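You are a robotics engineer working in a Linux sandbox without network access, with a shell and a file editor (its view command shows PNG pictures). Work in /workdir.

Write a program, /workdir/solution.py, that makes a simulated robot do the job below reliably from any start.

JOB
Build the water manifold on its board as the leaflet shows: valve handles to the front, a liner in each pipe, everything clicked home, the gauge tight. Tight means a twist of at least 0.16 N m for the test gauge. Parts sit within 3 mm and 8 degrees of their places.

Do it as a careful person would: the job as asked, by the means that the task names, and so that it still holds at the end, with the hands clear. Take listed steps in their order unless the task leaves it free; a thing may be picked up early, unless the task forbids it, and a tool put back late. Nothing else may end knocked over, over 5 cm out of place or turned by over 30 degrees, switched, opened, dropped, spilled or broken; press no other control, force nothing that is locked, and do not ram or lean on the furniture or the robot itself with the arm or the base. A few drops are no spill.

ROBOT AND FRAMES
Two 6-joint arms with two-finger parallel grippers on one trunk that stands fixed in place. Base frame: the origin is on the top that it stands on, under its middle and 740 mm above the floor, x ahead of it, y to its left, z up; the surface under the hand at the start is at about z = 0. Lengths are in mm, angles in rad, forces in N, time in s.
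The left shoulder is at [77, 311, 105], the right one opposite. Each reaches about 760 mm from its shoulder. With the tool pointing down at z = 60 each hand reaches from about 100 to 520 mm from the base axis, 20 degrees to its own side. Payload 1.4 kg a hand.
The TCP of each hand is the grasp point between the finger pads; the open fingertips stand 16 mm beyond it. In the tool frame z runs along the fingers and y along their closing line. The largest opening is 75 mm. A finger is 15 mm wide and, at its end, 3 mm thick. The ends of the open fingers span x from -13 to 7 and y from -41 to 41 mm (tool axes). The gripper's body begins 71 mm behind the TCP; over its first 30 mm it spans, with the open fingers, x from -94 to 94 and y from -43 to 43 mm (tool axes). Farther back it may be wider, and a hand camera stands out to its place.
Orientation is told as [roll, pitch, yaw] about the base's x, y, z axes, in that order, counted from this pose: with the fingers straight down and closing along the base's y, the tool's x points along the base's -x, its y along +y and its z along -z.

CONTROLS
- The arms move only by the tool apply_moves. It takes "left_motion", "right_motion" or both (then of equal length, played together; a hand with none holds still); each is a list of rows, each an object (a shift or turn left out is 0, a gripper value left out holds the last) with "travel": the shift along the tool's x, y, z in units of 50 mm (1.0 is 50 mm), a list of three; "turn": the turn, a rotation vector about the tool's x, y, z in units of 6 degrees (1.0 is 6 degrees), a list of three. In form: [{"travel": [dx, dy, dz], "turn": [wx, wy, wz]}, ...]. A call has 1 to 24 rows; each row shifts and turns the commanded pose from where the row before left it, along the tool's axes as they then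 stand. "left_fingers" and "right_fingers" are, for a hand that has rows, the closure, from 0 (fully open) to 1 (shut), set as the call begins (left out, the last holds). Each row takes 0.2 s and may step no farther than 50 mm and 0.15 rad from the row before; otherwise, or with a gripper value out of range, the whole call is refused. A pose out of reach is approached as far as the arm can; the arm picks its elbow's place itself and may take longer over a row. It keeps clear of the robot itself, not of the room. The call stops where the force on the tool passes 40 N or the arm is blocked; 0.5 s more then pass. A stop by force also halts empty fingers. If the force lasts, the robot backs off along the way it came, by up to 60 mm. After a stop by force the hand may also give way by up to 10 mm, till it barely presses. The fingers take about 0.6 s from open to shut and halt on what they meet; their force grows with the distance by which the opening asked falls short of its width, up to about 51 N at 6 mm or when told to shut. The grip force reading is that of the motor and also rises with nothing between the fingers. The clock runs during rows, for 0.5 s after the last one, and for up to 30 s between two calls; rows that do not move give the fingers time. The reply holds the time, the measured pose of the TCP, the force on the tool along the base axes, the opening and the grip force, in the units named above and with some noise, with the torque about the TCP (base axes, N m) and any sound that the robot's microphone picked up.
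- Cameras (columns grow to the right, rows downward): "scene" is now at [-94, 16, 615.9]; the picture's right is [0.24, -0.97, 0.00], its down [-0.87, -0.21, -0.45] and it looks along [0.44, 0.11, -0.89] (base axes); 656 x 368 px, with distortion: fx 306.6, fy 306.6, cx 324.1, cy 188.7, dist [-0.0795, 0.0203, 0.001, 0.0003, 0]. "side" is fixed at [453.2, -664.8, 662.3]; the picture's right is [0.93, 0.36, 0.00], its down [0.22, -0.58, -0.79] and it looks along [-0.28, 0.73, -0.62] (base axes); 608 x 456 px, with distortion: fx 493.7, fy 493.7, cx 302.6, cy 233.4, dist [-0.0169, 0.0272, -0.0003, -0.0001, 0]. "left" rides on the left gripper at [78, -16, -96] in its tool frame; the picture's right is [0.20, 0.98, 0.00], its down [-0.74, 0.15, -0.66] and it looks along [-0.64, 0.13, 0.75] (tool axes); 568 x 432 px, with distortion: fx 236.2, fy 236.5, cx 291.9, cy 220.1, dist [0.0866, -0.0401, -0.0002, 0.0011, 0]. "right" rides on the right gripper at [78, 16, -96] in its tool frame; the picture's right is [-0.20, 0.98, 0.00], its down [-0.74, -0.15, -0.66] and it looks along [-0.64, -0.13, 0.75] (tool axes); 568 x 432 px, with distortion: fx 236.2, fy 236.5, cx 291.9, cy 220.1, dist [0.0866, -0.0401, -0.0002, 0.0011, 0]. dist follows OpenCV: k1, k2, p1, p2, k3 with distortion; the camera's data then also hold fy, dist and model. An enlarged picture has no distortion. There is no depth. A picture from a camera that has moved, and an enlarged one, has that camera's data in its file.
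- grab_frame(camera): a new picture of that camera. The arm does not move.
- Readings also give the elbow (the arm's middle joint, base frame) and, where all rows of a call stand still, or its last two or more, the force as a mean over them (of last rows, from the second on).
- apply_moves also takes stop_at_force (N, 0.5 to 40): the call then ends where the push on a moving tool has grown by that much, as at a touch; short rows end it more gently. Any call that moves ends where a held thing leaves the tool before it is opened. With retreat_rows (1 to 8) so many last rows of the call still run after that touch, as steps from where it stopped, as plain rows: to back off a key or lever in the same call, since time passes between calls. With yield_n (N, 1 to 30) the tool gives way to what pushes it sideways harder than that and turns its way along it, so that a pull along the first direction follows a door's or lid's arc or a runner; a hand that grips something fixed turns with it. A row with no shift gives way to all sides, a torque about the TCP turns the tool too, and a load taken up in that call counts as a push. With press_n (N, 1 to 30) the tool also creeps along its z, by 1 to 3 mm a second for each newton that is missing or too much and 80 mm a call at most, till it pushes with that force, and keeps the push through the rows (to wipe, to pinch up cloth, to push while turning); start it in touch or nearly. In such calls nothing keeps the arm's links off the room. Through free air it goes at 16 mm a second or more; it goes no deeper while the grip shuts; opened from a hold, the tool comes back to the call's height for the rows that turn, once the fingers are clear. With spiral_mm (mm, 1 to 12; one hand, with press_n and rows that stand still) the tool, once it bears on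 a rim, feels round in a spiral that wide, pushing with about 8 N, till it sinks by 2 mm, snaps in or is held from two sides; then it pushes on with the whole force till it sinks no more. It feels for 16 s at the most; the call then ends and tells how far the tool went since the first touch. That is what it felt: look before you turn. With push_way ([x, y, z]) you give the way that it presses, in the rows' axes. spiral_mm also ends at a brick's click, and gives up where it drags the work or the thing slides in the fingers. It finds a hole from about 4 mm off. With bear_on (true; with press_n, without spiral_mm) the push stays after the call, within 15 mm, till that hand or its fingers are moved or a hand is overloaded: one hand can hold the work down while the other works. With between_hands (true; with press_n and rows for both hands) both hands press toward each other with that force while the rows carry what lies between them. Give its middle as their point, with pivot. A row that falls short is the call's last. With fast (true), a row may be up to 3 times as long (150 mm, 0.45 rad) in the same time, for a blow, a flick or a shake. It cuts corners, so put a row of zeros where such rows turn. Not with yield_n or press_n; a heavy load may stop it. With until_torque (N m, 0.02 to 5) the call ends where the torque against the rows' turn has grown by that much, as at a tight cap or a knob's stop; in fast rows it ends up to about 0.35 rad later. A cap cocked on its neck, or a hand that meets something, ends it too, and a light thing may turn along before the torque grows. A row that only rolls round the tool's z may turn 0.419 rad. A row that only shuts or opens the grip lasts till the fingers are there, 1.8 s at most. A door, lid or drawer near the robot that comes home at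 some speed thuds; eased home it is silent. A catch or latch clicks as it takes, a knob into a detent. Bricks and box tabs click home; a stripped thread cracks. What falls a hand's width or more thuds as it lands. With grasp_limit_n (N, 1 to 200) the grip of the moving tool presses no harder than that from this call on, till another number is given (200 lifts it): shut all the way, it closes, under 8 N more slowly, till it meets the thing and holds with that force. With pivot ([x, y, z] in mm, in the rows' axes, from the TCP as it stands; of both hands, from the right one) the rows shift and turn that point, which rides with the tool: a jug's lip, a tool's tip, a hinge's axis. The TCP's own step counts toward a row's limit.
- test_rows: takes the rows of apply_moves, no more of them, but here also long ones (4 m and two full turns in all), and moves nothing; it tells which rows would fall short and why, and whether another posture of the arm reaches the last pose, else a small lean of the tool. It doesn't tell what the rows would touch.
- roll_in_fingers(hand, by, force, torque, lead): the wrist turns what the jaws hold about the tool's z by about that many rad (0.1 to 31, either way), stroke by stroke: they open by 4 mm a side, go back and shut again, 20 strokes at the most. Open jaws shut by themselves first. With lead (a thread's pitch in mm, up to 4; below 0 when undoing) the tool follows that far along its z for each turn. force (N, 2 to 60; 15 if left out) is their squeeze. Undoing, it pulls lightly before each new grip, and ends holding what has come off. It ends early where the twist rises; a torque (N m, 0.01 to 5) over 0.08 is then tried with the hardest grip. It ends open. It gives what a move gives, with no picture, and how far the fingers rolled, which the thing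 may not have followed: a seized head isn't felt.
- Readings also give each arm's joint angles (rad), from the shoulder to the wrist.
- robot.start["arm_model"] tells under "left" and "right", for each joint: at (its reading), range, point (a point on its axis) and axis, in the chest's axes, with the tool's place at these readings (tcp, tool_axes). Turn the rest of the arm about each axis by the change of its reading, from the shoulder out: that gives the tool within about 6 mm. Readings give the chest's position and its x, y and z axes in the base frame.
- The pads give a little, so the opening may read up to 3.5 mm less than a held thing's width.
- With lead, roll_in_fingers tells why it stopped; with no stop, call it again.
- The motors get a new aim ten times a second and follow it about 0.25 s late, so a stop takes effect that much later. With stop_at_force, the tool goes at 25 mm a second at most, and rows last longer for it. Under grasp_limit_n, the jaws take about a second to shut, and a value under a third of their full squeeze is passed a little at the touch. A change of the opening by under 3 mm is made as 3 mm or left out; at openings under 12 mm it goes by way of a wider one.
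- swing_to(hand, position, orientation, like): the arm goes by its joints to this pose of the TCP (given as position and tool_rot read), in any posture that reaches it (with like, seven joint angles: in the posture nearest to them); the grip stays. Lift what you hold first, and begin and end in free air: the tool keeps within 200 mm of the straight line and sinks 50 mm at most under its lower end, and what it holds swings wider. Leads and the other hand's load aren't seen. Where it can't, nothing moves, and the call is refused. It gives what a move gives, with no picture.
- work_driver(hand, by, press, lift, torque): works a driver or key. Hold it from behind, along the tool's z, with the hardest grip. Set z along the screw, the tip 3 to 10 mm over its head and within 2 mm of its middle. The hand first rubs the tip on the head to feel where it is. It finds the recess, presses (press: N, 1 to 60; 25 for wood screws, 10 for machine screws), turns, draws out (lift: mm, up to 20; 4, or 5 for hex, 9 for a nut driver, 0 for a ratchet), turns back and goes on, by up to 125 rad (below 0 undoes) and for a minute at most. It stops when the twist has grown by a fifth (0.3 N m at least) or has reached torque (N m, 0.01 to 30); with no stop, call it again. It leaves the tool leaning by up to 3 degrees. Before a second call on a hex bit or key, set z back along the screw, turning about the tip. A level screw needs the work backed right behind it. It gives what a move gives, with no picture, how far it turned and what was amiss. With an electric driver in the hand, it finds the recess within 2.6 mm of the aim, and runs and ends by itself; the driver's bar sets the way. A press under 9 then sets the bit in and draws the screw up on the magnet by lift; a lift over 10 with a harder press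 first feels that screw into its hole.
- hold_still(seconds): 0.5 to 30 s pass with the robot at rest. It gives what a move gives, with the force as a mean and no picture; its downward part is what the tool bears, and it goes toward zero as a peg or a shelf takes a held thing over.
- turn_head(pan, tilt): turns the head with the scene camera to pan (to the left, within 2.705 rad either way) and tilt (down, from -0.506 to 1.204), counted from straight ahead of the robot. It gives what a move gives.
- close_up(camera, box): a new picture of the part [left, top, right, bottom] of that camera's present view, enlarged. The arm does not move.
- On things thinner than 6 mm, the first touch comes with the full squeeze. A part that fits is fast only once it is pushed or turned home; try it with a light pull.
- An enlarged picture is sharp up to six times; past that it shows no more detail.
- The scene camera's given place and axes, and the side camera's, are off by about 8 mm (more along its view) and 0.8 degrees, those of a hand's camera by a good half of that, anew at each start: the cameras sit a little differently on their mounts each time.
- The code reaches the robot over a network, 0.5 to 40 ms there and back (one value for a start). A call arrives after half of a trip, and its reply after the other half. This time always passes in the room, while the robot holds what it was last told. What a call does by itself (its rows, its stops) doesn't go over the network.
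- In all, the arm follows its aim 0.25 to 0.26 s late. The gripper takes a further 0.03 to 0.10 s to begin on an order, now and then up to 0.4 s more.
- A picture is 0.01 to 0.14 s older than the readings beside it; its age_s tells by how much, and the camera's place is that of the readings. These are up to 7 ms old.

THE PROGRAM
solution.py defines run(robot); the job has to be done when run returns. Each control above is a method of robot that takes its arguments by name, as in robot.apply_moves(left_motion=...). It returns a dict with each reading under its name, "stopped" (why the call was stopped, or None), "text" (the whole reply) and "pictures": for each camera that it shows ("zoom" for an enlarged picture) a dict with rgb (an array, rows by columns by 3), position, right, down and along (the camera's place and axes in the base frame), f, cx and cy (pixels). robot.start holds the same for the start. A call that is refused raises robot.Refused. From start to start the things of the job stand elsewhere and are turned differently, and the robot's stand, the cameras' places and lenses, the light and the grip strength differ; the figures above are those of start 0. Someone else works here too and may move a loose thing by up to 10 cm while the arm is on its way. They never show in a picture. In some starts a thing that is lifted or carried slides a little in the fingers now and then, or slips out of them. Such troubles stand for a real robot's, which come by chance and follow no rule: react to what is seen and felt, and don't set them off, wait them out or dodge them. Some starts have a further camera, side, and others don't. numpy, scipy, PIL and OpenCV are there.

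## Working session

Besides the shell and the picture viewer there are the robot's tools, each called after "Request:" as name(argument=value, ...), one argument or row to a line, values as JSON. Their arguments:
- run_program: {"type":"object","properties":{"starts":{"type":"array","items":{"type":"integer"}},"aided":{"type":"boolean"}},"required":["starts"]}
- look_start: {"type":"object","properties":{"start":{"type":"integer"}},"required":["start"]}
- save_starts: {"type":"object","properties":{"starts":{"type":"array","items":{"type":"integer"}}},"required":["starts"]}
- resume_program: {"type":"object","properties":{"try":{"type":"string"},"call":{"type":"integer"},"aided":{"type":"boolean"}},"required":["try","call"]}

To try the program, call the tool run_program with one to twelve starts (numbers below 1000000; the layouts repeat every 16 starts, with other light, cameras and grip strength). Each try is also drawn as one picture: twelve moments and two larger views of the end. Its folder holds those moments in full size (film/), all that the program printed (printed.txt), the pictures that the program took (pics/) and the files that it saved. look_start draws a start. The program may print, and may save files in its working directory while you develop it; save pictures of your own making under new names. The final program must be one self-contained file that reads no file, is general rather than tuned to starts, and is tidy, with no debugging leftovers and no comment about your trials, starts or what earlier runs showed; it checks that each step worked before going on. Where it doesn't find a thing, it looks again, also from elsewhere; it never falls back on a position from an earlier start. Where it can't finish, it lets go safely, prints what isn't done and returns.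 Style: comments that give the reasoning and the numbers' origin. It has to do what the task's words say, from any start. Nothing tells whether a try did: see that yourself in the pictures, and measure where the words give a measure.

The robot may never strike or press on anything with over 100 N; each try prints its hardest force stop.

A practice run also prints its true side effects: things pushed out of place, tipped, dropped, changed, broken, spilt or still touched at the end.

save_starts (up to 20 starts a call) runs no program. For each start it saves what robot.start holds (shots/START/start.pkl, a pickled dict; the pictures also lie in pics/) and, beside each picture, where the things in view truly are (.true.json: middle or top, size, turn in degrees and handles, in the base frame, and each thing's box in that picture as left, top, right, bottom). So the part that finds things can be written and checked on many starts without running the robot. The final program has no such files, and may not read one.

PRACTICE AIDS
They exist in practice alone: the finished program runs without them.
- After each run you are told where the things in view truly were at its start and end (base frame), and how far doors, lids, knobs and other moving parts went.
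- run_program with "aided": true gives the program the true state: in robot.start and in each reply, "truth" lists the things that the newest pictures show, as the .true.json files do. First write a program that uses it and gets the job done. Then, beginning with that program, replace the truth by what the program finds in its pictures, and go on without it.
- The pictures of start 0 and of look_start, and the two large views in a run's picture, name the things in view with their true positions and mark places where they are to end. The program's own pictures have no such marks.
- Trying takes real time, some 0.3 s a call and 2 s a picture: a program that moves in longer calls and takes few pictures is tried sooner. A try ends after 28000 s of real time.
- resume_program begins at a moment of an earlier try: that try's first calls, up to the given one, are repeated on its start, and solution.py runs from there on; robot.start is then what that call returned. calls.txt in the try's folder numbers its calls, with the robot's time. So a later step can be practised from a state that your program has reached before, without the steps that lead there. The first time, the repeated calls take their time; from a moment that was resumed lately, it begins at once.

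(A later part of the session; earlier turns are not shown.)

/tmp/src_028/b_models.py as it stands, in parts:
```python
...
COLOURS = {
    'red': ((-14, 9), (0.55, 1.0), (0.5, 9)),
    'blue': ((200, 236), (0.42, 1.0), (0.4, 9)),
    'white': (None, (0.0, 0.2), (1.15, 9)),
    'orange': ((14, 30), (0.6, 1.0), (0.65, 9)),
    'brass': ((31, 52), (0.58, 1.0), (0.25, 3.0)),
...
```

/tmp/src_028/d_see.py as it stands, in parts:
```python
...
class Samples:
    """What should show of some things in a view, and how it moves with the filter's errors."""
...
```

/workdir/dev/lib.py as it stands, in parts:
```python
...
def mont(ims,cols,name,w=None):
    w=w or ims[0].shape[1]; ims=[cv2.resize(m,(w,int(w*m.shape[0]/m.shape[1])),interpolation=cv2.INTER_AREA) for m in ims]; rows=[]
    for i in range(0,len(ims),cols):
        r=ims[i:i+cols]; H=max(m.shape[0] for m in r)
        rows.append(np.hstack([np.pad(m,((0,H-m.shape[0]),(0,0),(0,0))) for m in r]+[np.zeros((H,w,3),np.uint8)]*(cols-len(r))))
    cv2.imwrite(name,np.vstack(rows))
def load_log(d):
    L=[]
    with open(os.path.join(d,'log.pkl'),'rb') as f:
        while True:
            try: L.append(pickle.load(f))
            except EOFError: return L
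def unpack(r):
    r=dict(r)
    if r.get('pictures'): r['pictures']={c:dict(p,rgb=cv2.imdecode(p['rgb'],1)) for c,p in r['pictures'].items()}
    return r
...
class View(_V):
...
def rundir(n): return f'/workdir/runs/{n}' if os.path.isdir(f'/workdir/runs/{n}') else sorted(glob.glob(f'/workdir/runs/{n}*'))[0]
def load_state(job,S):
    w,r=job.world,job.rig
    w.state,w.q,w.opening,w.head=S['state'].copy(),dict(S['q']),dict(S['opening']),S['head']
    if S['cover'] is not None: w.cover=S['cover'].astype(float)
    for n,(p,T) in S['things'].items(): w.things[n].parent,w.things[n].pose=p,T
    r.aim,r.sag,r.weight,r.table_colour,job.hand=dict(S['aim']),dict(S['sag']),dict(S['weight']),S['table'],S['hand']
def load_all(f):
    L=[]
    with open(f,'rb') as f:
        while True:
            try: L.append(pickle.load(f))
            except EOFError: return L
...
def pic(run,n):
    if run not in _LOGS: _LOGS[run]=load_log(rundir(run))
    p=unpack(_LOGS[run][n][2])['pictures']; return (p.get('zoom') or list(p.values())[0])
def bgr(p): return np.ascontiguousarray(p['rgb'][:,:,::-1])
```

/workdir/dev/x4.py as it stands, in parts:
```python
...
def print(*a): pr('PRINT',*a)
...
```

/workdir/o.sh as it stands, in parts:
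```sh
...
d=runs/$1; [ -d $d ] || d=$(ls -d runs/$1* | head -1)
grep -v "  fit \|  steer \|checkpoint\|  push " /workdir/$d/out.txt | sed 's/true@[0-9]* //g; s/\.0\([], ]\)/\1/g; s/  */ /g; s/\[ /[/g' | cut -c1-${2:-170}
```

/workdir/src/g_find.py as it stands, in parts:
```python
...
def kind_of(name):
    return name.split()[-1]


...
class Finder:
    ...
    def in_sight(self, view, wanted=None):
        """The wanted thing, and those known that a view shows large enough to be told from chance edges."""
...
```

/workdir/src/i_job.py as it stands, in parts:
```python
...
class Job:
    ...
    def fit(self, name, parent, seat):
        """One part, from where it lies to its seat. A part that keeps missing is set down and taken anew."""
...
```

View /workdir/view/m.png

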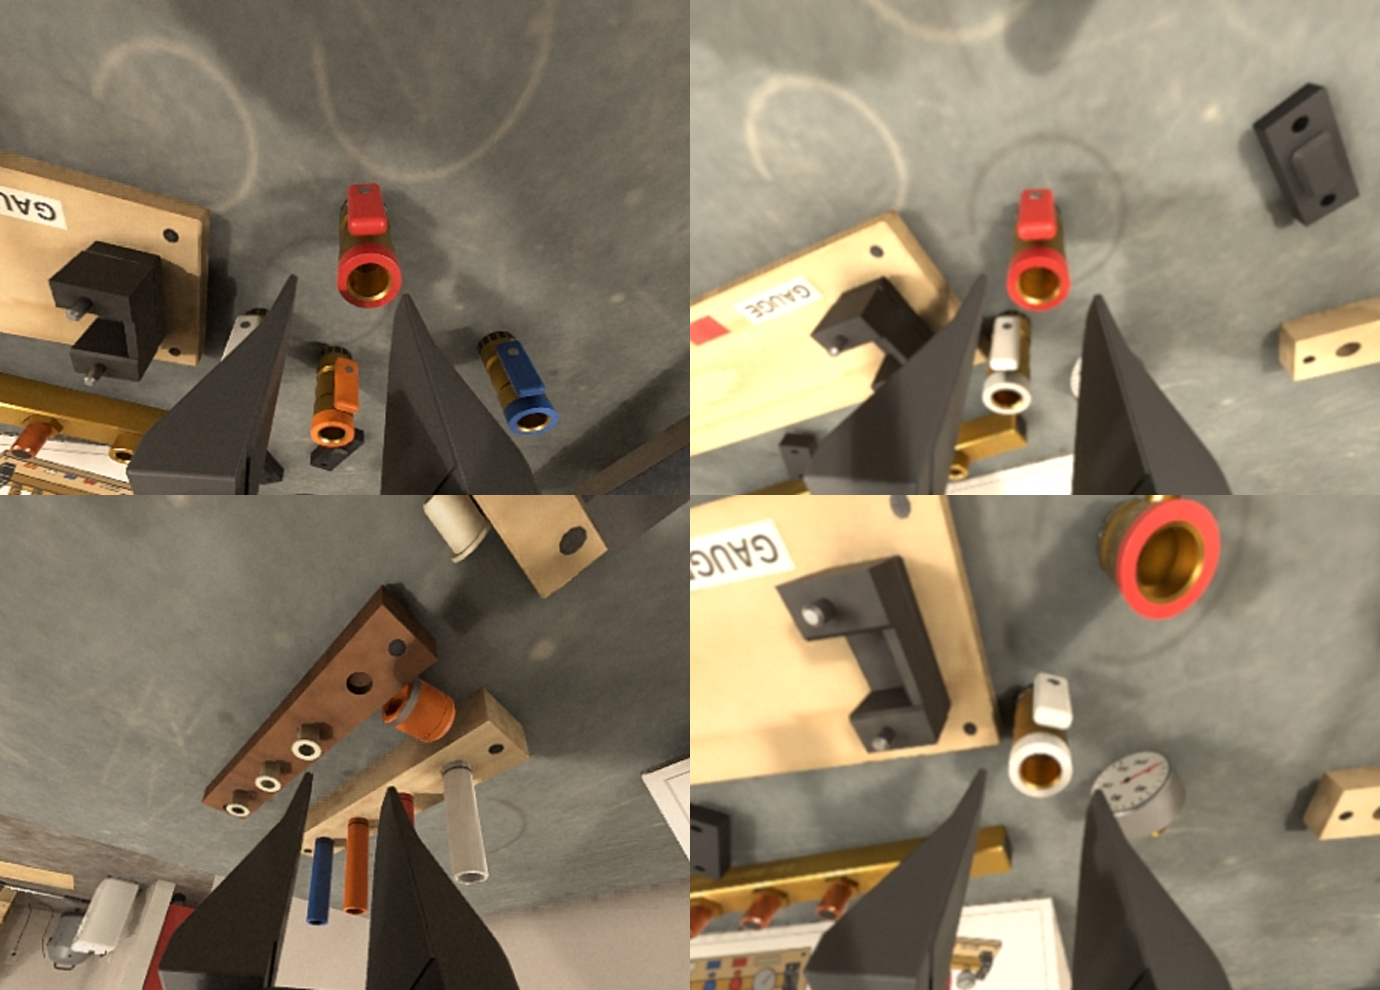

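```bash
cd /workdir && export OMP_NUM_THREADS=1 && cat > dev/t19.py <<'EOF'
exec(open('/workdir/dev/lib.py').read())
from collections import defaultdict
st=defaultdict(list)
for run in sys.argv[1:]:
    d=rundir(run); L=load_log(d)
    class R: start=dict(unpack(L[0][2]),pictures={}); Refused=KeyError
    job=Job(R); V=load_all(d+'/views.pkl'); before={v[1]:v for v in V if v[0]=='before'}; last={v[1]:v for v in V if v[0]=='after'}
    for n,v in last.items():
        if n not in before or v[2]=='scene': continue
        S=v[3]; load_state(job,S); r=unpack(L[S['i']][2]); p=r['pictures'].get('zoom') or r['pictures'][v[2]]
        view=View(v[2],p,job.rig.table_colour[v[2]])
        names=[x for x in job.finder.in_sight(view)]+[x for x,t in job.world.things.items() if t.slot and t.parent==v[2]]
        m=job.world.fit(view,names) if 0 else None
        if not names: continue
        s=Samples(job.world,view,names,job.world.state)
        hsv=cv2.cvtColor(view.rgb,cv2.COLOR_RGB2HSV); hsv[...,0][hsv[...,0]>300]-=360
        px=np.rint(s.spots).astype(int); h=hsv[px[:,1],px[:,0]]
        for i,x in enumerate(names):
            for c in set(s.colours[s.spot_owner==i]):
                k=(s.spot_owner==i)&(s.colours==c)
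                if k.sum()>=6: st[list(COLOURS)[c],kind_of(x),run[-6:].strip('star_')].append(np.median(h[k],0))
keys=sorted({k[:2] for k in st})
for k in keys:
    line='%-7s %-6s'%k
    for r in sorted({q[2] for q in st}):
        a=np.array(st.get((*k,r),[]))
        if len(a)>2:
            lo,hi=np.percentile(a,[12,88],axis=0); line+=' |%s h%.0f,%.0f s%.0f,%.0f v%.1f,%.1f'%(r,lo[0],hi[0],100*lo[1],100*hi[1],lo[2],hi[2])
    print(line)
EOF
python3 dev/t19.py 031_start1 031_start14 032_start3 032_start4 032_start5
```

```text
black   bar    |1 h7,141 s13,20 v0.3,0.5 |14 h2,13 s8,28 v0.3,0.9 |3 h16,20 s24,37 v0.6,0.9 |4 h15,16 s25,27 v0.6,0.9 |5 h13,18 s20,35 v0.6,1.0
black   board  |14 h-37,17 s4,10 v0.5,0.9 |3 h11,27 s4,6 v0.5,0.7 |4 h-6,160 s3,7 v0.7,0.9 |5 h-8,146 s3,5 v0.4,0.7
black   clamp  |1 h113,278 s5,7 v0.2,0.5 |14 h-10,271 s5,10 v0.3,0.7 |3 h266,273 s3,4 v0.5,0.5 |4 h76,278 s3,3 v0.4,0.6
blue    board  |1 h224,225 s54,55 v1.6,1.9 |14 h223,225 s52,53 v1.5,1.7
blue    cap   
blue    pipe   |3 h222,223 s30,53 v0.8,1.1 |4 h222,223 s23,46 v0.9,1.3 |5 h221,224 s31,51 v0.7,1.0
blue    valve  |14 h221,221 s63,64 v1.4,1.5 |5 h221,222 s52,58 v0.9,1.5
brass   bar    |1 h34,38 s68,73 v0.7,1.3 |14 h33,38 s63,77 v0.7,1.5 |3 h34,40 s55,66 v0.9,1.5 |4 h37,39 s58,64 v1.1,1.4 |5 h33,40 s48,66 v0.9,1.3
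brass   valve  |1 h34,41 s28,59 v0.6,0.7 |14 h33,39 s13,77 v0.5,0.8 |3 h30,40 s33,59 v0.6,0.7 |4 h20,41 s28,65 v0.6,1.0 |5 h31,87 s29,51 v0.6,0.7
brown   rack   |1 h23,23 s46,47 v1.0,1.1 |3 h23,24 s45,47 v1.0,1.2 |4 h23,24 s43,46 v1.1,1.3 |5 h22,24 s39,45 v0.9,1.0
copper  bar    |1 h22,23 s64,74 v0.7,1.2 |14 h20,22 s53,70 v0.8,1.1 |3 h20,24 s50,67 v0.9,1.2 |4 h19,23 s43,59 v0.9,1.2 |5 h20,24 s44,67 v0.9,1.0
cream   liner 
orange  board  |1 h20,20 s66,69 v1.7,2.1
orange  cap    |3 h21,23 s66,73 v1.1,1.6
orange  pipe   |1 h20,21 s74,79 v1.0,1.1 |3 h21,23 s66,79 v1.2,1.5 |4 h21,23 s61,74 v1.1,1.7 |5 h20,24 s66,77 v1.0,1.4
orange  valve  |14 h20,25 s51,78 v1.0,2.1 |3 h24,24 s74,77 v1.6,1.6
red     board  |1 h1,1 s64,66 v1.6,1.9 |14 h1,3 s62,70 v0.8,1.9 |5 h1,10 s45,63 v1.5,1.8
red     cap   
red     pipe   |1 h4,5 s71,71 v0.9,1.0 |3 h4,6 s66,73 v1.0,1.4 |4 h3,6 s54,71 v1.1,1.4 |5 h4,6 s68,74 v0.9,1.0
red     valve  |1 h-1,3 s54,63 v0.9,1.7 |14 h2,10 s54,73 v0.7,1.7
white   cap    |4 h76,216 s6,13 v1.4,1.8
white   gauge  |1 h-35,262 s3,4 v2.0,2.5 |14 h232,233 s6,7 v2.1,2.2
white   pipe   |1 h26,30 s11,20 v1.2,1.3 |14 h13,25 s9,15 v0.4,1.5 |3 h23,31 s3,8 v1.3,1.5 |4 h25,31 s5,10 v1.3,1.8 |5 h28,95 s3,8 v1.2,1.4
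white   valve  |1 h-11,265 s2,4 v1.5,2.6 |14 h26,225 s5,15 v0.5,2.6 |4 h23,119 s3,9 v1.3,1.9
wood    board  |1 h31,32 s31,33 v1.4,1.9 |14 h31,34 s30,34 v1.3,1.9 |3 h35,37 s26,26 v1.8,2.1 |4 h44,81 s14,24 v1.9,2.0 |5 h35,39 s23,29 v1.6,1.9
wood    rack   |1 h31,31 s28,29 v1.8,1.9 |3 h34,35 s23,29 v1.5,2.0 |4 h33,46 s18,30 v1.6,1.9 |5 h34,37 s22,29 v1.3,1.7
```

```bash
cd /workdir && export OMP_NUM_THREADS=1 && for s in 3 4 5; do grep -h "checkpoint end\| over " runs/032_start$s/out.txt | awk '{printf "%s:%s%s ", $1,$4,$5}'; echo; done; cat > /tmp/t.py <<'EOF'
exec(open('/workdir/dev/lib.py').read())
import re
ims=[]
for r in ('032_start3','032_start4','032_start5'):
    for l in open(rundir(r)+'/out.txt'):
        if ' over ' in l:
            n=int(l.split()[0]); m=bgr(pic(r,n+2)); H,W=m.shape[:2]; m=m[:,(W-H)//2:(W+H)//2].copy(); cv2.putText(m,'%s/%d'%(r[-1],n+2),(5,30),0,1,(0,255,255),2); ims.append(m)
print(len(ims),ims[0].shape)
mont(ims,6,'/workdir/view/m.png',300)
EOF
python3 /tmp/t.py
```

```text
249:checkpointend 251:pipeliner 259:pipeliner 266:pipeliner 269:pipeliner 275:testgauge 278:blueball 283:bluepipe 286:whitepipe 289:orangepipe 
241:checkpointend 243:brassmanifold 250:pipeliner 253:pipeliner 256:pipeliner 259:pipeliner 264:blueball 
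229:checkpointend 231:pipeliner 237:pipeliner 240:pipeliner 243:pipeliner 249:testgauge 252:redball 255:blueball 258:whiteball 261:orangeball 
24 (434, 434, 3)
```

View /workdir/view/m.png

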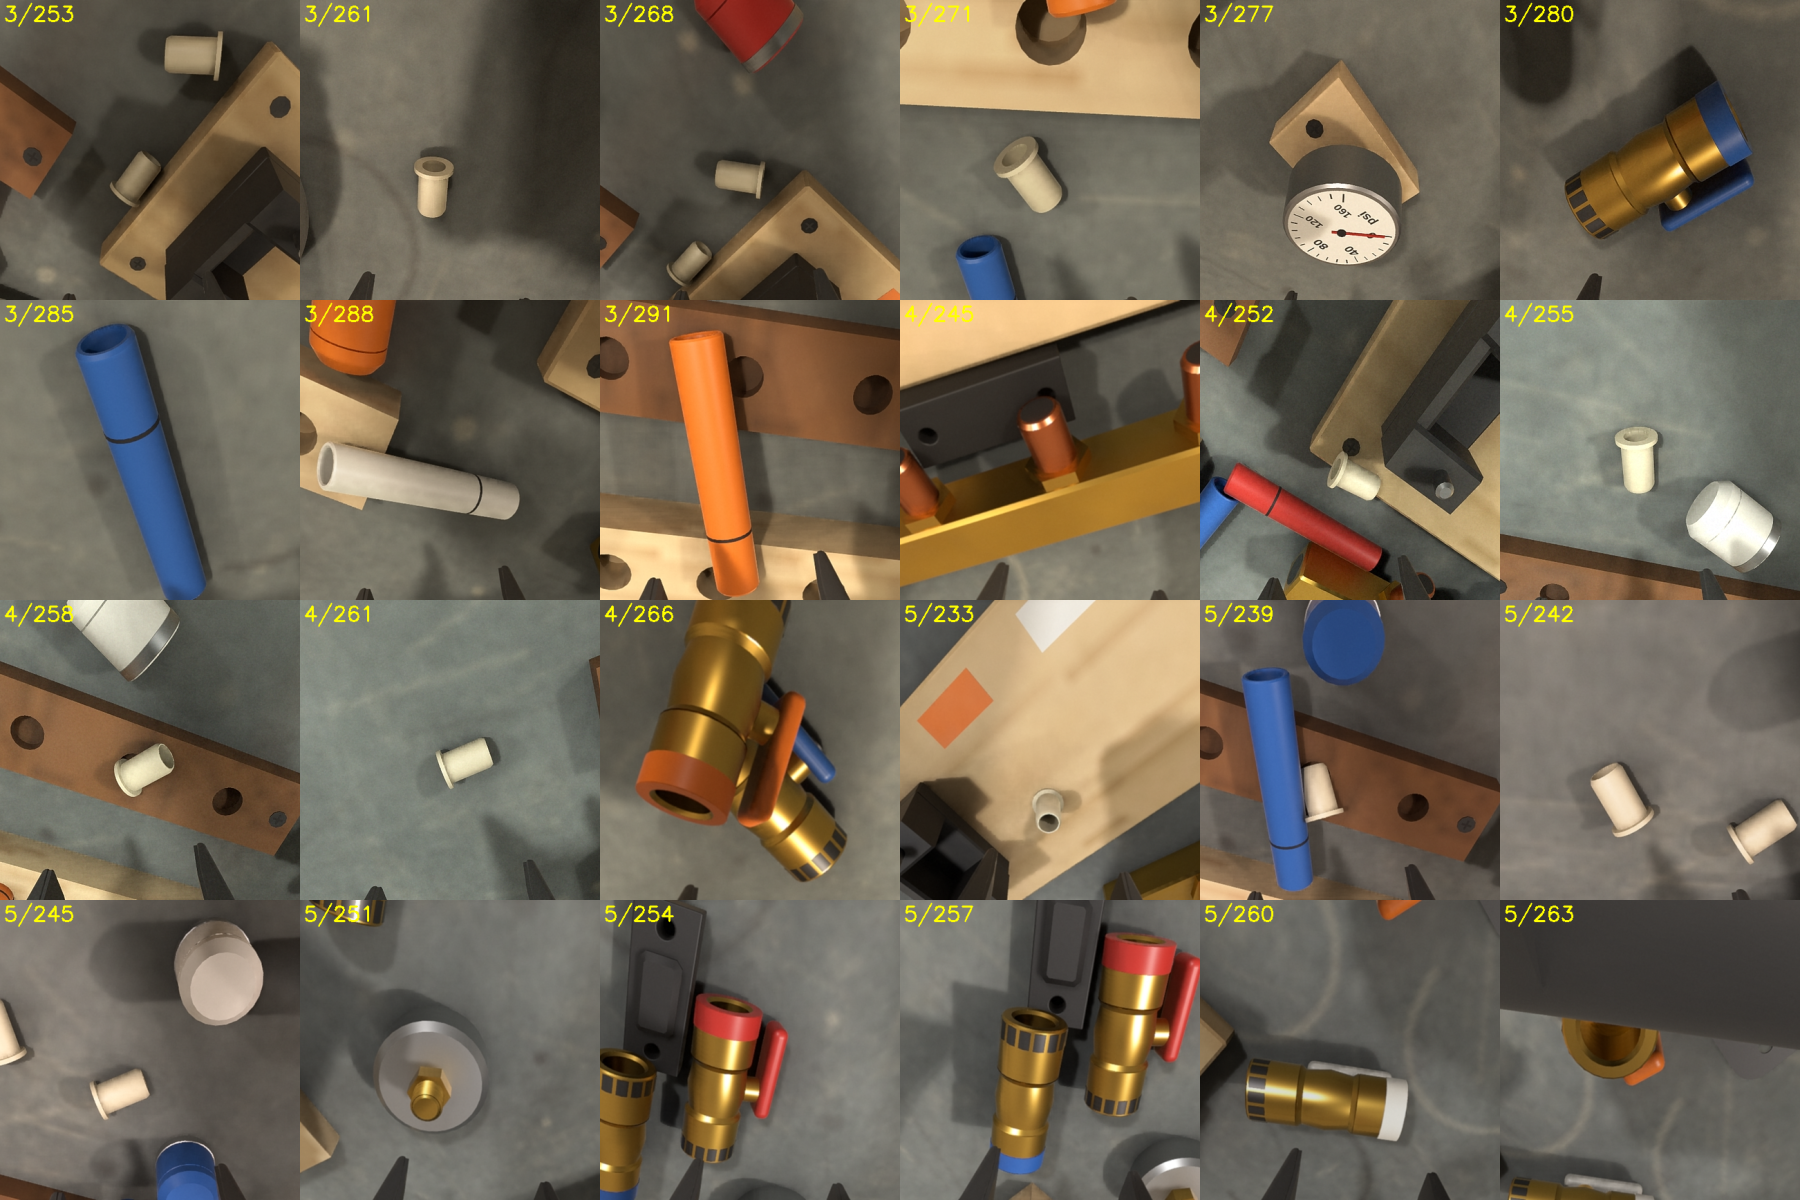

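```bash
cd /workdir && wc -l src/*.py dev/*.py && cat mk.sh res.sh o.sh && cat src/a_geo.py src/b_models.py
```

```text
   249 src/a_geo.py
   217 src/b_models.py
    90 src/c_kin.py
   446 src/d_see.py
   115 src/e_room.py
   191 src/f_rig.py
   296 src/g_find.py
   186 src/h_plan.py
   347 src/i_job.py
    80 dev/calib.py
     4 dev/calib_par.py
     6 dev/cd.py
    16 dev/crops.py
     4 dev/ed.py
    93 dev/harness.py
    81 dev/lib.py
    31 dev/mksnap.py
    14 dev/show.py
     9 dev/snap.py
    22 dev/t1.py
    11 dev/t10.py
     5 dev/t11.py
    13 dev/t12.py
     6 dev/t13.py
     8 dev/t14.py
     8 dev/t15.py
    18 dev/t16.py
    14 dev/t17.py
    18 dev/t18.py
    29 dev/t19.py
    27 dev/t2.py
    36 dev/t3.py
    21 dev/t4.py
    20 dev/t5.py
    20 dev/t6.py
    26 dev/t7.py
    31 dev/t8.py
    32 dev/t9.py
     7 dev/tr.py
    23 dev/x1.py
    19 dev/x2.py
    89 dev/x3.py
    49 dev/x4.py
    11 dev/x5.py
    24 dev/x6.py
    63 dev/x7.py
    12 dev/z.py
  3137 total
#!/bin/bash
# mk.sh [dev file]: builds solution.py; with a dev file the harness is appended
cd /workdir; if [ -n "$1" ]; then cat src/*.py dev/harness.py dev/$1.py > solution.py; else cat src/*.py > solution.py; fi; python3 -m py_compile solution.py
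#!/bin/bash
# res.sh dev run call [extra python]: builds a solution that resumes from a checkpoint
cd /workdir; ./mk.sh $1; echo "RESUME='$(ls -d /workdir/runs/$2* | head -1)/state_$(printf %03d $3).pkl'; $4" >> solution.py; grep -n "^ *[0-9]" runs/$2*/calls.txt | tail -1 | cut -c1-100
#!/bin/bash
# o.sh run[_startN] [width]: the log without the fine print
d=runs/$1; [ -d $d ] || d=$(ls -d runs/$1* | head -1)
grep -v "  fit \|  steer \|checkpoint\|  push " /workdir/$d/out.txt | sed 's/true@[0-9]* //g; s/\.0\([], ]\)/\1/g; s/  */ /g; s/\[ /[/g' | cut -c1-${2:-170}
"""Builds the water manifold of the leaflet with two soft arms.

The arms' readings are off by more than the parts' fits allow, so every move that matters is
aimed by sight. One Kalman filter holds the poses of all things together with the errors of the
arms and of the camera mounts; each picture refines it by matching the edges of simple models.
Lengths are in mm, angles in rad, forces in N.
"""
from collections import namedtuple

import cv2
import numpy as np
from scipy.sparse.csgraph import dijkstra
from scipy.spatial import ConvexHull

UP = np.array([0.0, 0.0, 1.0])
DEG = np.pi / 180


class Trouble(Exception):
    """A step that cannot be finished."""


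# ---------------------------------------------------------------------------------------------
# Poses, as 4 x 4 matrices
# ---------------------------------------------------------------------------------------------

def spin(axis, angle):
    """Rotation about the x (0), y (1) or z (2) axis; an array of angles gives a stack."""
    angle = np.asarray(angle, float)
    i, j = (axis + 1) % 3, (axis + 2) % 3
    pose = np.zeros(angle.shape + (4, 4))
    pose[..., axis, axis] = pose[..., 3, 3] = 1
    pose[..., i, i] = pose[..., j, j] = np.cos(angle)
    pose[..., j, i] = np.sin(angle)
    pose[..., i, j] = -np.sin(angle)
    return pose


def shift(x=0.0, y=0.0, z=0.0):
    """Translation; arrays give a stack."""
    offset = np.stack(np.broadcast_arrays(x, y, z), -1)
    pose = np.zeros(offset.shape[:-1] + (4, 4)) + np.eye(4)
    pose[..., :3, 3] = offset
    return pose


def nudge(six):
    """The pose given by a shift and a rotation vector."""
    pose = shift(*six[:3])
    pose[:3, :3] = cv2.Rodrigues(np.array(six[3:], float))[0]
    return pose


def as_six(pose):
    """The inverse of nudge, exact also for the smallest turns."""
    rot = pose[:3, :3]
    half = np.array([rot[2, 1] - rot[1, 2], rot[0, 2] - rot[2, 0], rot[1, 0] - rot[0, 1]]) / 2
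    turn = half if np.trace(rot) > 2.9999 else cv2.Rodrigues(np.ascontiguousarray(rot))[0][:, 0]
    return np.r_[pose[:3, 3], turn]


def inverse(pose):
    back = np.zeros_like(pose)
    back[..., :3, :3] = np.swapaxes(pose[..., :3, :3], -1, -2)
    back[..., :3, 3:] = -back[..., :3, :3] @ pose[..., :3, 3:]
    back[..., 3, 3] = 1
    return back


def carry(pose, points):
    """Points (n, 3) taken along by a pose or by a stack of poses."""
    return points @ np.swapaxes(pose[..., :3, :3], -1, -2) + pose[..., None, :3, 3]


def twist_map(pose):
    """Turns a small move in the pose's own axes into the same move about the base's origin."""
    rot = pose[:3, :3]
    out = np.zeros((6, 6))
    out[:3, :3] = out[3:, 3:] = rot
    out[:3, 3:] = np.cross(pose[:3, 3], rot.T).T
    return out


def length(vectors):
    return np.linalg.norm(vectors, axis=-1)


def unit(vectors):
    return vectors / np.maximum(length(vectors), 1e-9)[..., None]


def wrap(angle):
    return (angle + np.pi) % (2 * np.pi) - np.pi


def heading(pose):
    return np.arctan2(pose[1, 0], pose[0, 0])


def lean(pose):
    """Angle between a pose's z axis and the vertical."""
    return np.arccos(np.clip(pose[2, 2], -1, 1))


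# ---------------------------------------------------------------------------------------------
# Shapes: convex solids that hide and obstruct, edges to match, and spots of known colour
# ---------------------------------------------------------------------------------------------

class Solid:
    def __init__(self, corners):
        hull = ConvexHull(corners)
        self.corners = hull.points[hull.vertices]
        self.faces = hull.points[hull.simplices]
        self.planes = np.unique(hull.equations.round(4), axis=0)
        self.centre = (self.corners.min(0) + self.corners.max(0)) / 2
        self.radius = length(self.corners - self.centre).max()

    def hides(self, eye, points, grow):
        """Which sight lines from the eye to the points pass through the solid, grown by so much."""
        rays = unit(points - eye)
        along = rays @ (self.centre - eye)
        aside = np.sum((self.centre - eye) ** 2) - along ** 2
        near = np.flatnonzero(aside < (self.radius + 2 * abs(grow)) ** 2)
        hidden = np.zeros(len(points), bool)
        if len(near):
            first = self.planes[:, :3] @ eye + self.planes[:, 3] - grow
            last = points[near] @ self.planes[:, :3].T + self.planes[:, 3] - grow
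            cut = first / (first - last + 1e-9)
            enter = np.where(first > 0, np.where(last > 0, 2, cut), 0).max(1)
            leave = np.where(last > 0, cut, 1).min(1, where=first <= 0, initial=1)
            hidden[near] = enter < leave
        return hidden

    def skin(self, spacing):
        """Points all over the surface, about so far apart."""
        points = [self.corners]
        for a, b, c in self.faces:
            n = int(length(np.array([b - a, c - a, c - b])).max() / spacing * 1.5) + 1
            i, j = np.array([(i, j) for i in range(n + 1) for j in range(n + 1 - i)]).T / n
            points.append(a + np.outer(i, b - a) + np.outer(j, c - a))
        points = np.vstack(points)
        return points[np.unique(np.floor(points / spacing), axis=0, return_index=True)[1]]


class Shape:
    """A thing's model in its own frame, with its edges sampled `step` apart."""

    def __init__(self, step):
        self.step = step
        self.solids = []
        self.edges = np.zeros((0, 7))   # point, direction, number of the edge
        self.flanks = np.zeros((0, 6))  # point on a round solid's axis, radius, slope, number
        self.spots = np.zeros((0, 4))   # point, number of the colour
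        self.count = 0
        self.skins = {}

    def solid(self, corners):
        self.solids.append(Solid(np.array(corners, float)))

    def box(self, xs, ys, zs):
        self.solid([(x, y, z) for x in xs for y in ys for z in zs])

    def edge(self, points, directions):
        rows = np.c_[points, directions, np.full(len(points), self.count)]
        self.edges = np.vstack([self.edges, rows])
        self.count += 1

    def lines(self, *corners):
        corners = np.array(corners, float)
        for a, b in zip(corners, corners[1:]):
            n = max(2, int(length(b - a) / self.step))
            self.edge(a + np.outer((np.arange(n) + 1) / (n + 1), b - a), [unit(b - a)] * n)

    def ring(self, radius, z, at=(0, 0)):
        round_ = circle(max(10, int(2 * np.pi * radius / self.step)))
        self.edge(radius * round_ + [*at, z], np.cross(UP, round_))

    def frame(self, xs, ys, z):
        self.lines(*[(xs[i], ys[j], z) for i, j in ((0, 0), (1, 0), (1, 1), (0, 1), (0, 0))])

    def paint(self, colour, points):
        rows = np.c_[points, np.full(len(points), list(COLOURS).index(colour))]
        self.spots = np.vstack([self.spots, rows])

    def patch(self, colour, xs, ys, zs, counts):
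        """Spots spread over a rectangle: so many along each axis."""
        axes = [lo + (hi - lo) * (np.arange(n) + 0.5) / n for (lo, hi), n in zip((xs, ys, zs), counts)]
        self.paint(colour, np.stack(np.meshgrid(*axes), -1).reshape(-1, 3))

    def block(self, xs, ys, zs, foot=True):
        """A box with its edges, those round its foot unless they are known not to show."""
        self.box(xs, ys, zs)
        for z in zs[0 if foot else 1:]:
            self.frame(xs, ys, z)
        for x in xs:
            for y in ys:
                self.lines((x, y, zs[0]), (x, y, zs[1]))

    def tube(self, radius, zs, colour=None, at=(0, 0), top_radius=None):
        """An upright cylinder or cone, whose outline depends on where it is seen from."""
        slope = ((top_radius or radius) - radius) / (zs[1] - zs[0])
        self.solid(np.vstack([(radius + slope * (z - zs[0])) * circle(12) + [*at, z] for z in zs]))
        n = max(2, int((zs[1] - zs[0]) / self.step))
        z = np.linspace(*zs, n + 2)[1:-1]
        rows = [(*at, h, radius + slope * (h - zs[0]), slope, self.count) for h in z]
        self.flanks = np.vstack([self.flanks, rows])
        self.count += 2
        if colour:
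            for h in np.linspace(*zs, int((zs[1] - zs[0]) / 12) + 3)[1:-1]:
                self.paint(colour, (radius + slope * (h - zs[0])) * circle(8) + [*at, h])

    def hides(self, eye, points, grow):
        hidden = np.zeros(len(points), bool)
        for solid in self.solids:
            hidden |= solid.hides(eye, points, grow)
        return hidden

    def seen_from(self, eye):
        """The edge samples and the spots that the shape itself does not hide from the eye."""
        axis, (radius, slope, number) = self.flanks[:, :3], self.flanks[:, 3:].T
        sight = eye - axis
        cosine = (radius + slope * sight[:, 2]) / np.maximum(length(sight[:, :2]), 1e-6)
        edges = [self.edges]
        for side in (0, 1):
            angle = np.arctan2(sight[:, 1], sight[:, 0]) + (2 * side - 1) * np.arccos(np.clip(cosine, -1, 1))
            out = np.c_[np.cos(angle), np.sin(angle), 0 * angle]
            rows = np.c_[axis + radius[:, None] * out, unit(slope[:, None] * out + UP), number + side]
            edges.append(rows[abs(cosine) < 1])
        edges = np.vstack(edges)
        # The solids are shrunk a little, so that they do not hide what lies on their own faces.
        hidden = self.hides(eye, np.vstack([edges[:, :3], self.spots[:, :3]]), -0.15)
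        return edges[~hidden[:len(edges)]], self.spots[~hidden[len(edges):]]

    def corners(self):
        return np.vstack([solid.corners for solid in self.solids])

    def middle(self):
        return (self.corners().min(0) + self.corners().max(0)) / 2

    def skin(self, spacing):
        if spacing not in self.skins:
            self.skins[spacing] = np.vstack([solid.skin(spacing) for solid in self.solids])
        return self.skins[spacing]


def circle(n):
    angle = (np.arange(n) + 0.5) * 2 * np.pi / n
    return np.c_[np.cos(angle), np.sin(angle), np.zeros(n)]


# ---------------------------------------------------------------------------------------------
# The things of the job. Sizes were measured in enlarged pictures from several sides. A thing's
# origin lies under its middle, z up, as it stands on the table.
# ---------------------------------------------------------------------------------------------

# Ranges of hue (degrees), saturation and brightness (the table's being 1) after white balance.
COLOURS = {
    'red': ((-14, 9), (0.55, 1.0), (0.5, 9)),
    'blue': ((200, 236), (0.42, 1.0), (0.4, 9)),
    'white': (None, (0.0, 0.2), (1.15, 9)),
    'orange': ((14, 30), (0.6, 1.0), (0.65, 9)),
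    'brass': ((31, 52), (0.58, 1.0), (0.25, 3.0)),
    'copper': ((12, 29), (0.55, 1.0), (0.3, 9)),
    'wood': ((22, 44), (0.22, 0.55), (0.8, 9)),
    'brown': ((8, 28), (0.35, 0.7), (0.35, 1.5)),
    'cream': ((25, 65), (0.12, 0.45), (0.55, 9)),
    'black': (None, (0.0, 0.3), (0.0, 0.7)),
}
OUTLETS = ('red', 'blue', 'white', 'orange')    # from the gauge's end, as on the leaflet
STUB_Y = dict(zip(OUTLETS, (52.0, -4.0, -60.0, -116.0)))
PORT_Y, PORT_TOP, STUB_TOP = 112.0, 38.9, 51.0
PIN_X, PIN_Y, PIN_TOP = 22.0, 163.0, 67.5
BOARD_TOP, CRADLE_FLOOR, CRADLE_TOP = 18.4, 30.0, 56.0
HANDLE_X = -21.7
RACK_HOLES = (63.0, 21.0, -21.0, -63.0)
GAUGE_REST, PIPE_REST, LINER_REST = 8.0, 6.0, 8.0     # heights of their feet in holder and racks


def board_shape():
    shape = Shape(4)
    shape.block((-54.9, 54.9), (-199.9, 199.9), (0, 17), foot=False)
    shape.patch('wood', (-25, 55), (-145, 145), (BOARD_TOP, BOARD_TOP), (3, 8, 1))
    for colour, y in STUB_Y.items():
        shape.frame((-47.4, -32.4), (y - 15, y + 15), BOARD_TOP)
        if colour != 'white':
            shape.patch(colour, (-46, -33), (y - 14, y + 14), (BOARD_TOP, BOARD_TOP), (2, 3, 1))
    shape.frame((-46.45, -31.45), (86, 138), BOARD_TOP)
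    for end in (-1, 1):
        ys = sorted((150 * end, 181 * end))
        shape.box((-13.5, 13.5), ys, (BOARD_TOP, CRADLE_FLOOR))
        shape.box((-13.5, 13.5), (176 * end, 181 * end), (BOARD_TOP, 53))
        for side in (-1, 1):
            xs = sorted((13.5 * side, 29.9 * side))
            shape.block(xs, ys, (BOARD_TOP, CRADLE_TOP))
            shape.patch('black', xs, ys, (CRADLE_TOP, CRADLE_TOP), (2, 2, 1))
            shape.tube(3.01, (CRADLE_TOP, 66), at=(PIN_X * side, PIN_Y * end))
            shape.ring(2.9, 66.1, (PIN_X * side, PIN_Y * end))
            shape.ring(3.6, BOARD_TOP, (43 * side, 186 * end))
    return shape


def bar_shape():
    shape = Shape(3)
    shape.block((-13, 13), (-174.3, 174.3), (1, 24.1))
    shape.patch('brass', (-13, 13), (-175, 175), (25, 25), (2, 14, 1))
    shape.paint('brass', 9 * circle(10) + [0, PORT_Y, PORT_TOP])
    for y in STUB_Y.values():
        shape.tube(7.72, (29, 49.1), 'copper', at=(0, y))
        shape.ring(7.75, 49.2, (0, y))
        shape.ring(5.8, STUB_TOP, (0, y))
        shape.paint('black', 4.5 * circle(5) + [0, y, STUB_TOP])
        shape.paint('copper', 6.7 * circle(5) + [0, y, STUB_TOP])
    shape.tube(11.4, (25, PORT_TOP), at=(0, PORT_Y))
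    shape.ring(11.4, PORT_TOP, (0, PORT_Y))
    shape.ring(6.5, PORT_TOP, (0, PORT_Y))
    return shape


def clamp_shape():
    shape = Shape(2)
    shape.block((-29.8, 29.8), (-11.9, 11.9), (0, 12.2))
    shape.box((-13, 13), (-7, 7), (12.2, 17))
    shape.patch('black', (-30, 30), (-12, 12), (13, 13), (8, 4, 1))
    for side in (-1, 1):
        shape.ring(3.1, 12.5, (PIN_X * side, 0))
    return shape


def gauge_shape():
    shape = Shape(2.5)
    shape.tube(6.5, (0, 23.5))
    shape.tube(24.8, (23.3, 44))
    shape.ring(24.8, 23.3)
    shape.ring(22.5, 45)
    shape.paint('white', np.vstack([radius * circle(10) + [0, 0, 45] for radius in (8, 15)]))
    return shape


def holder_shape():
    shape = Shape(3)
    shape.block((-25, 25), (-25, 25), (0, 22))
    return shape


def valve_shape(colour):
    """Its handle points along -x."""
    shape = Shape(1.8)
    shape.tube(12.9, (0, 17), 'brass')
    shape.tube(12.3, (17, 43))
    shape.tube(12.9, (43, 57.2), 'brass')
    shape.tube(13.3, (57.2, 66), colour)
    for radius, z in ((13.3, 57.2), (13.3, 66), (9.2, 66)):
        shape.ring(radius, z)
    shape.paint(colour, 11.2 * circle(10) + [0, 0, 66])
    # The handle is a plate with round edges.
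    faces = HANDLE_X - 3.05, HANDLE_X + 3.05
    shape.box(faces, (-5.1, 5.1), (24, 60))
    for y in (-5.1, 5.1):
        shape.tube(3.05, (24, 60), at=(HANDLE_X, y))
    for x in faces:
        shape.patch(colour, (x, x), (-6, 6), (34, 60), (1, 3, 4))
    shape.patch(colour, (HANDLE_X, HANDLE_X), (-6, 6), (60, 60), (1, 3, 1))
    return shape


def pipe_shape(colour):
    shape, radius, top = Shape(1.8), 7.8, 83.8
    shape.tube(radius, (0, top - 0.6), colour)
    shape.tube(radius, (top - 0.6, top), top_radius=7.3)
    shape.ring(7.3, top)
    shape.ring(6.25, top)
    for z in (0.6, 21.3, 22.8):     # its foot and its depth mark
        shape.ring(radius, z)
    return shape


def liner_shape():
    shape = Shape(1.2)
    shape.tube(5.1, (0, 1), top_radius=5.85)
    shape.tube(5.85, (1, 18.1), 'cream')
    shape.tube(7.6, (18.1, 19.6))
    for radius, z in ((5.1, 0), (5.85, 1), (7.6, 18.1), (7.6, 19.6), (4.5, 19.6)):
        shape.ring(radius, z)
    shape.paint('cream', 6 * circle(8) + [0, 0, 19.6])
    return shape


def cap_shape(colour):
    shape = Shape(1.6)
    shape.tube(12.65, (0, 4.6))
    shape.tube(12.5, (4.6, 26.2), colour)
    shape.tube(12.5, (26.2, 30.3), top_radius=9.5)
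    for radius, z in ((12.65, 0), (12.5, 4.6), (12.5, 26.2), (9.5, 30.3)):
        shape.ring(radius, z)
    shape.paint(colour, 6 * circle(8) + [0, 0, 30.3])
    return shape


def rack_shape(colour, half_width, top):
    shape = Shape(4)
    shape.block((-half_width, half_width), (-95, 95), (0, top))
    for x in (-1, 1):
        shape.patch(colour, (x * (half_width - 4),) * 2, (-95, 95), (top, top), (1, 9, 1))
    return shape


def leaflet_shape():
    """An A3 sheet that leans back from its lower edge; the slices keep its solids close to it."""
    shape = Shape(10)
    slope = spin(1, 27.5 * DEG)
    corners = carry(slope, np.array([(0, -212, 0), (0, 212, 0), (0, 212, 300), (0, -212, 300.0)]))
    shape.lines(*corners, corners[0])
    shape.paint('white', carry(slope, np.array([(0, y, z) for y in (-207, 207) for z in range(5, 300, 29)], float)))
    shape.paint('white', carry(slope, np.array([(0, y, z) for z in (4, 296) for y in range(-180, 200, 40)], float)))
    for z in range(0, 300, 20):
        shape.solid(carry(slope, np.array([(x, y, z + h) for x in (0, 4) for y in (-212, 212) for h in (0, 20)], float)))
    return shape


# ---------------------------------------------------------------------------------------------
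# The robot's own shape, from the data sheet's outlines and from pictures
# ---------------------------------------------------------------------------------------------

def finger_shape(side):
    """A finger in tool axes, with its pad in the plane y = 0."""
    shape = Shape(2.5)
    # Cross sections: z, x and y of the rear edge, and the thickness at the front edge (x = 6.5).
    sections = ((15, -4.4, 0, 2.6), (1, -17.1, 0, 5.2), (-13, -28, 0.9, 7.7), (-41, -55.3, 2.7, 19.5), (-71, -88, 5, 20))
    for pair in zip(sections, sections[1:]):
        shape.solid([(x, side * y, z) for z, rear, inner, thick in pair
                     for x, y in ((6.5, 0), (6.5, thick), (rear, inner), (rear, thick))])
    shape.lines((6.5, 3.1 * side, 13), (6.5, 7.7 * side, -13), (6.5, 19.5 * side, -41))
    shape.lines((-6.2, 0, 13), (-17.1, 0, 1), (-55.3, 2.7 * side, -41))
    shape.lines((-3, 0, 15), (4.5, 0, 15), (4.5, 2.5 * side, 15))
    return shape


def palm_shape():
    """The fingers' rail, the motor behind it and the wrist's housing, in tool axes."""
    shape = Shape(5)
    shape.box((-94, 8), (-58, 58), (-96, -66))
    shape.tube(32, (-195, -96), at=(-44, 0))
    return shape


def camera_shape(side):
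    """The hand camera on its stalk, with room for the play in its mount."""
    shape = Shape(5)
    centre = shift(84, 17 * side, -104) @ spin(2, 0.2 * side) @ spin(1, -0.71)
    shape.solid(carry(centre, np.array([(x, y, z) for x in (-17, 17) for y in (-17, 17) for z in (-17, 17)], float)))
    shape.solid([(x, y0 + y, z0 + z) for x, y0, z0 in ((-20, 0, -125), (80, 17 * side, -104))
                 for y in (-6, 6) for z in (-6, 6)])
    return shape


def link_shape(xs, half_width, zs):
    shape = Shape(5)
    shape.box(xs, (-half_width, half_width), zs)
    return shape


def post_shape(radius, top):
    shape = Shape(5)
    shape.tube(radius, (0, top))
    return shape
```

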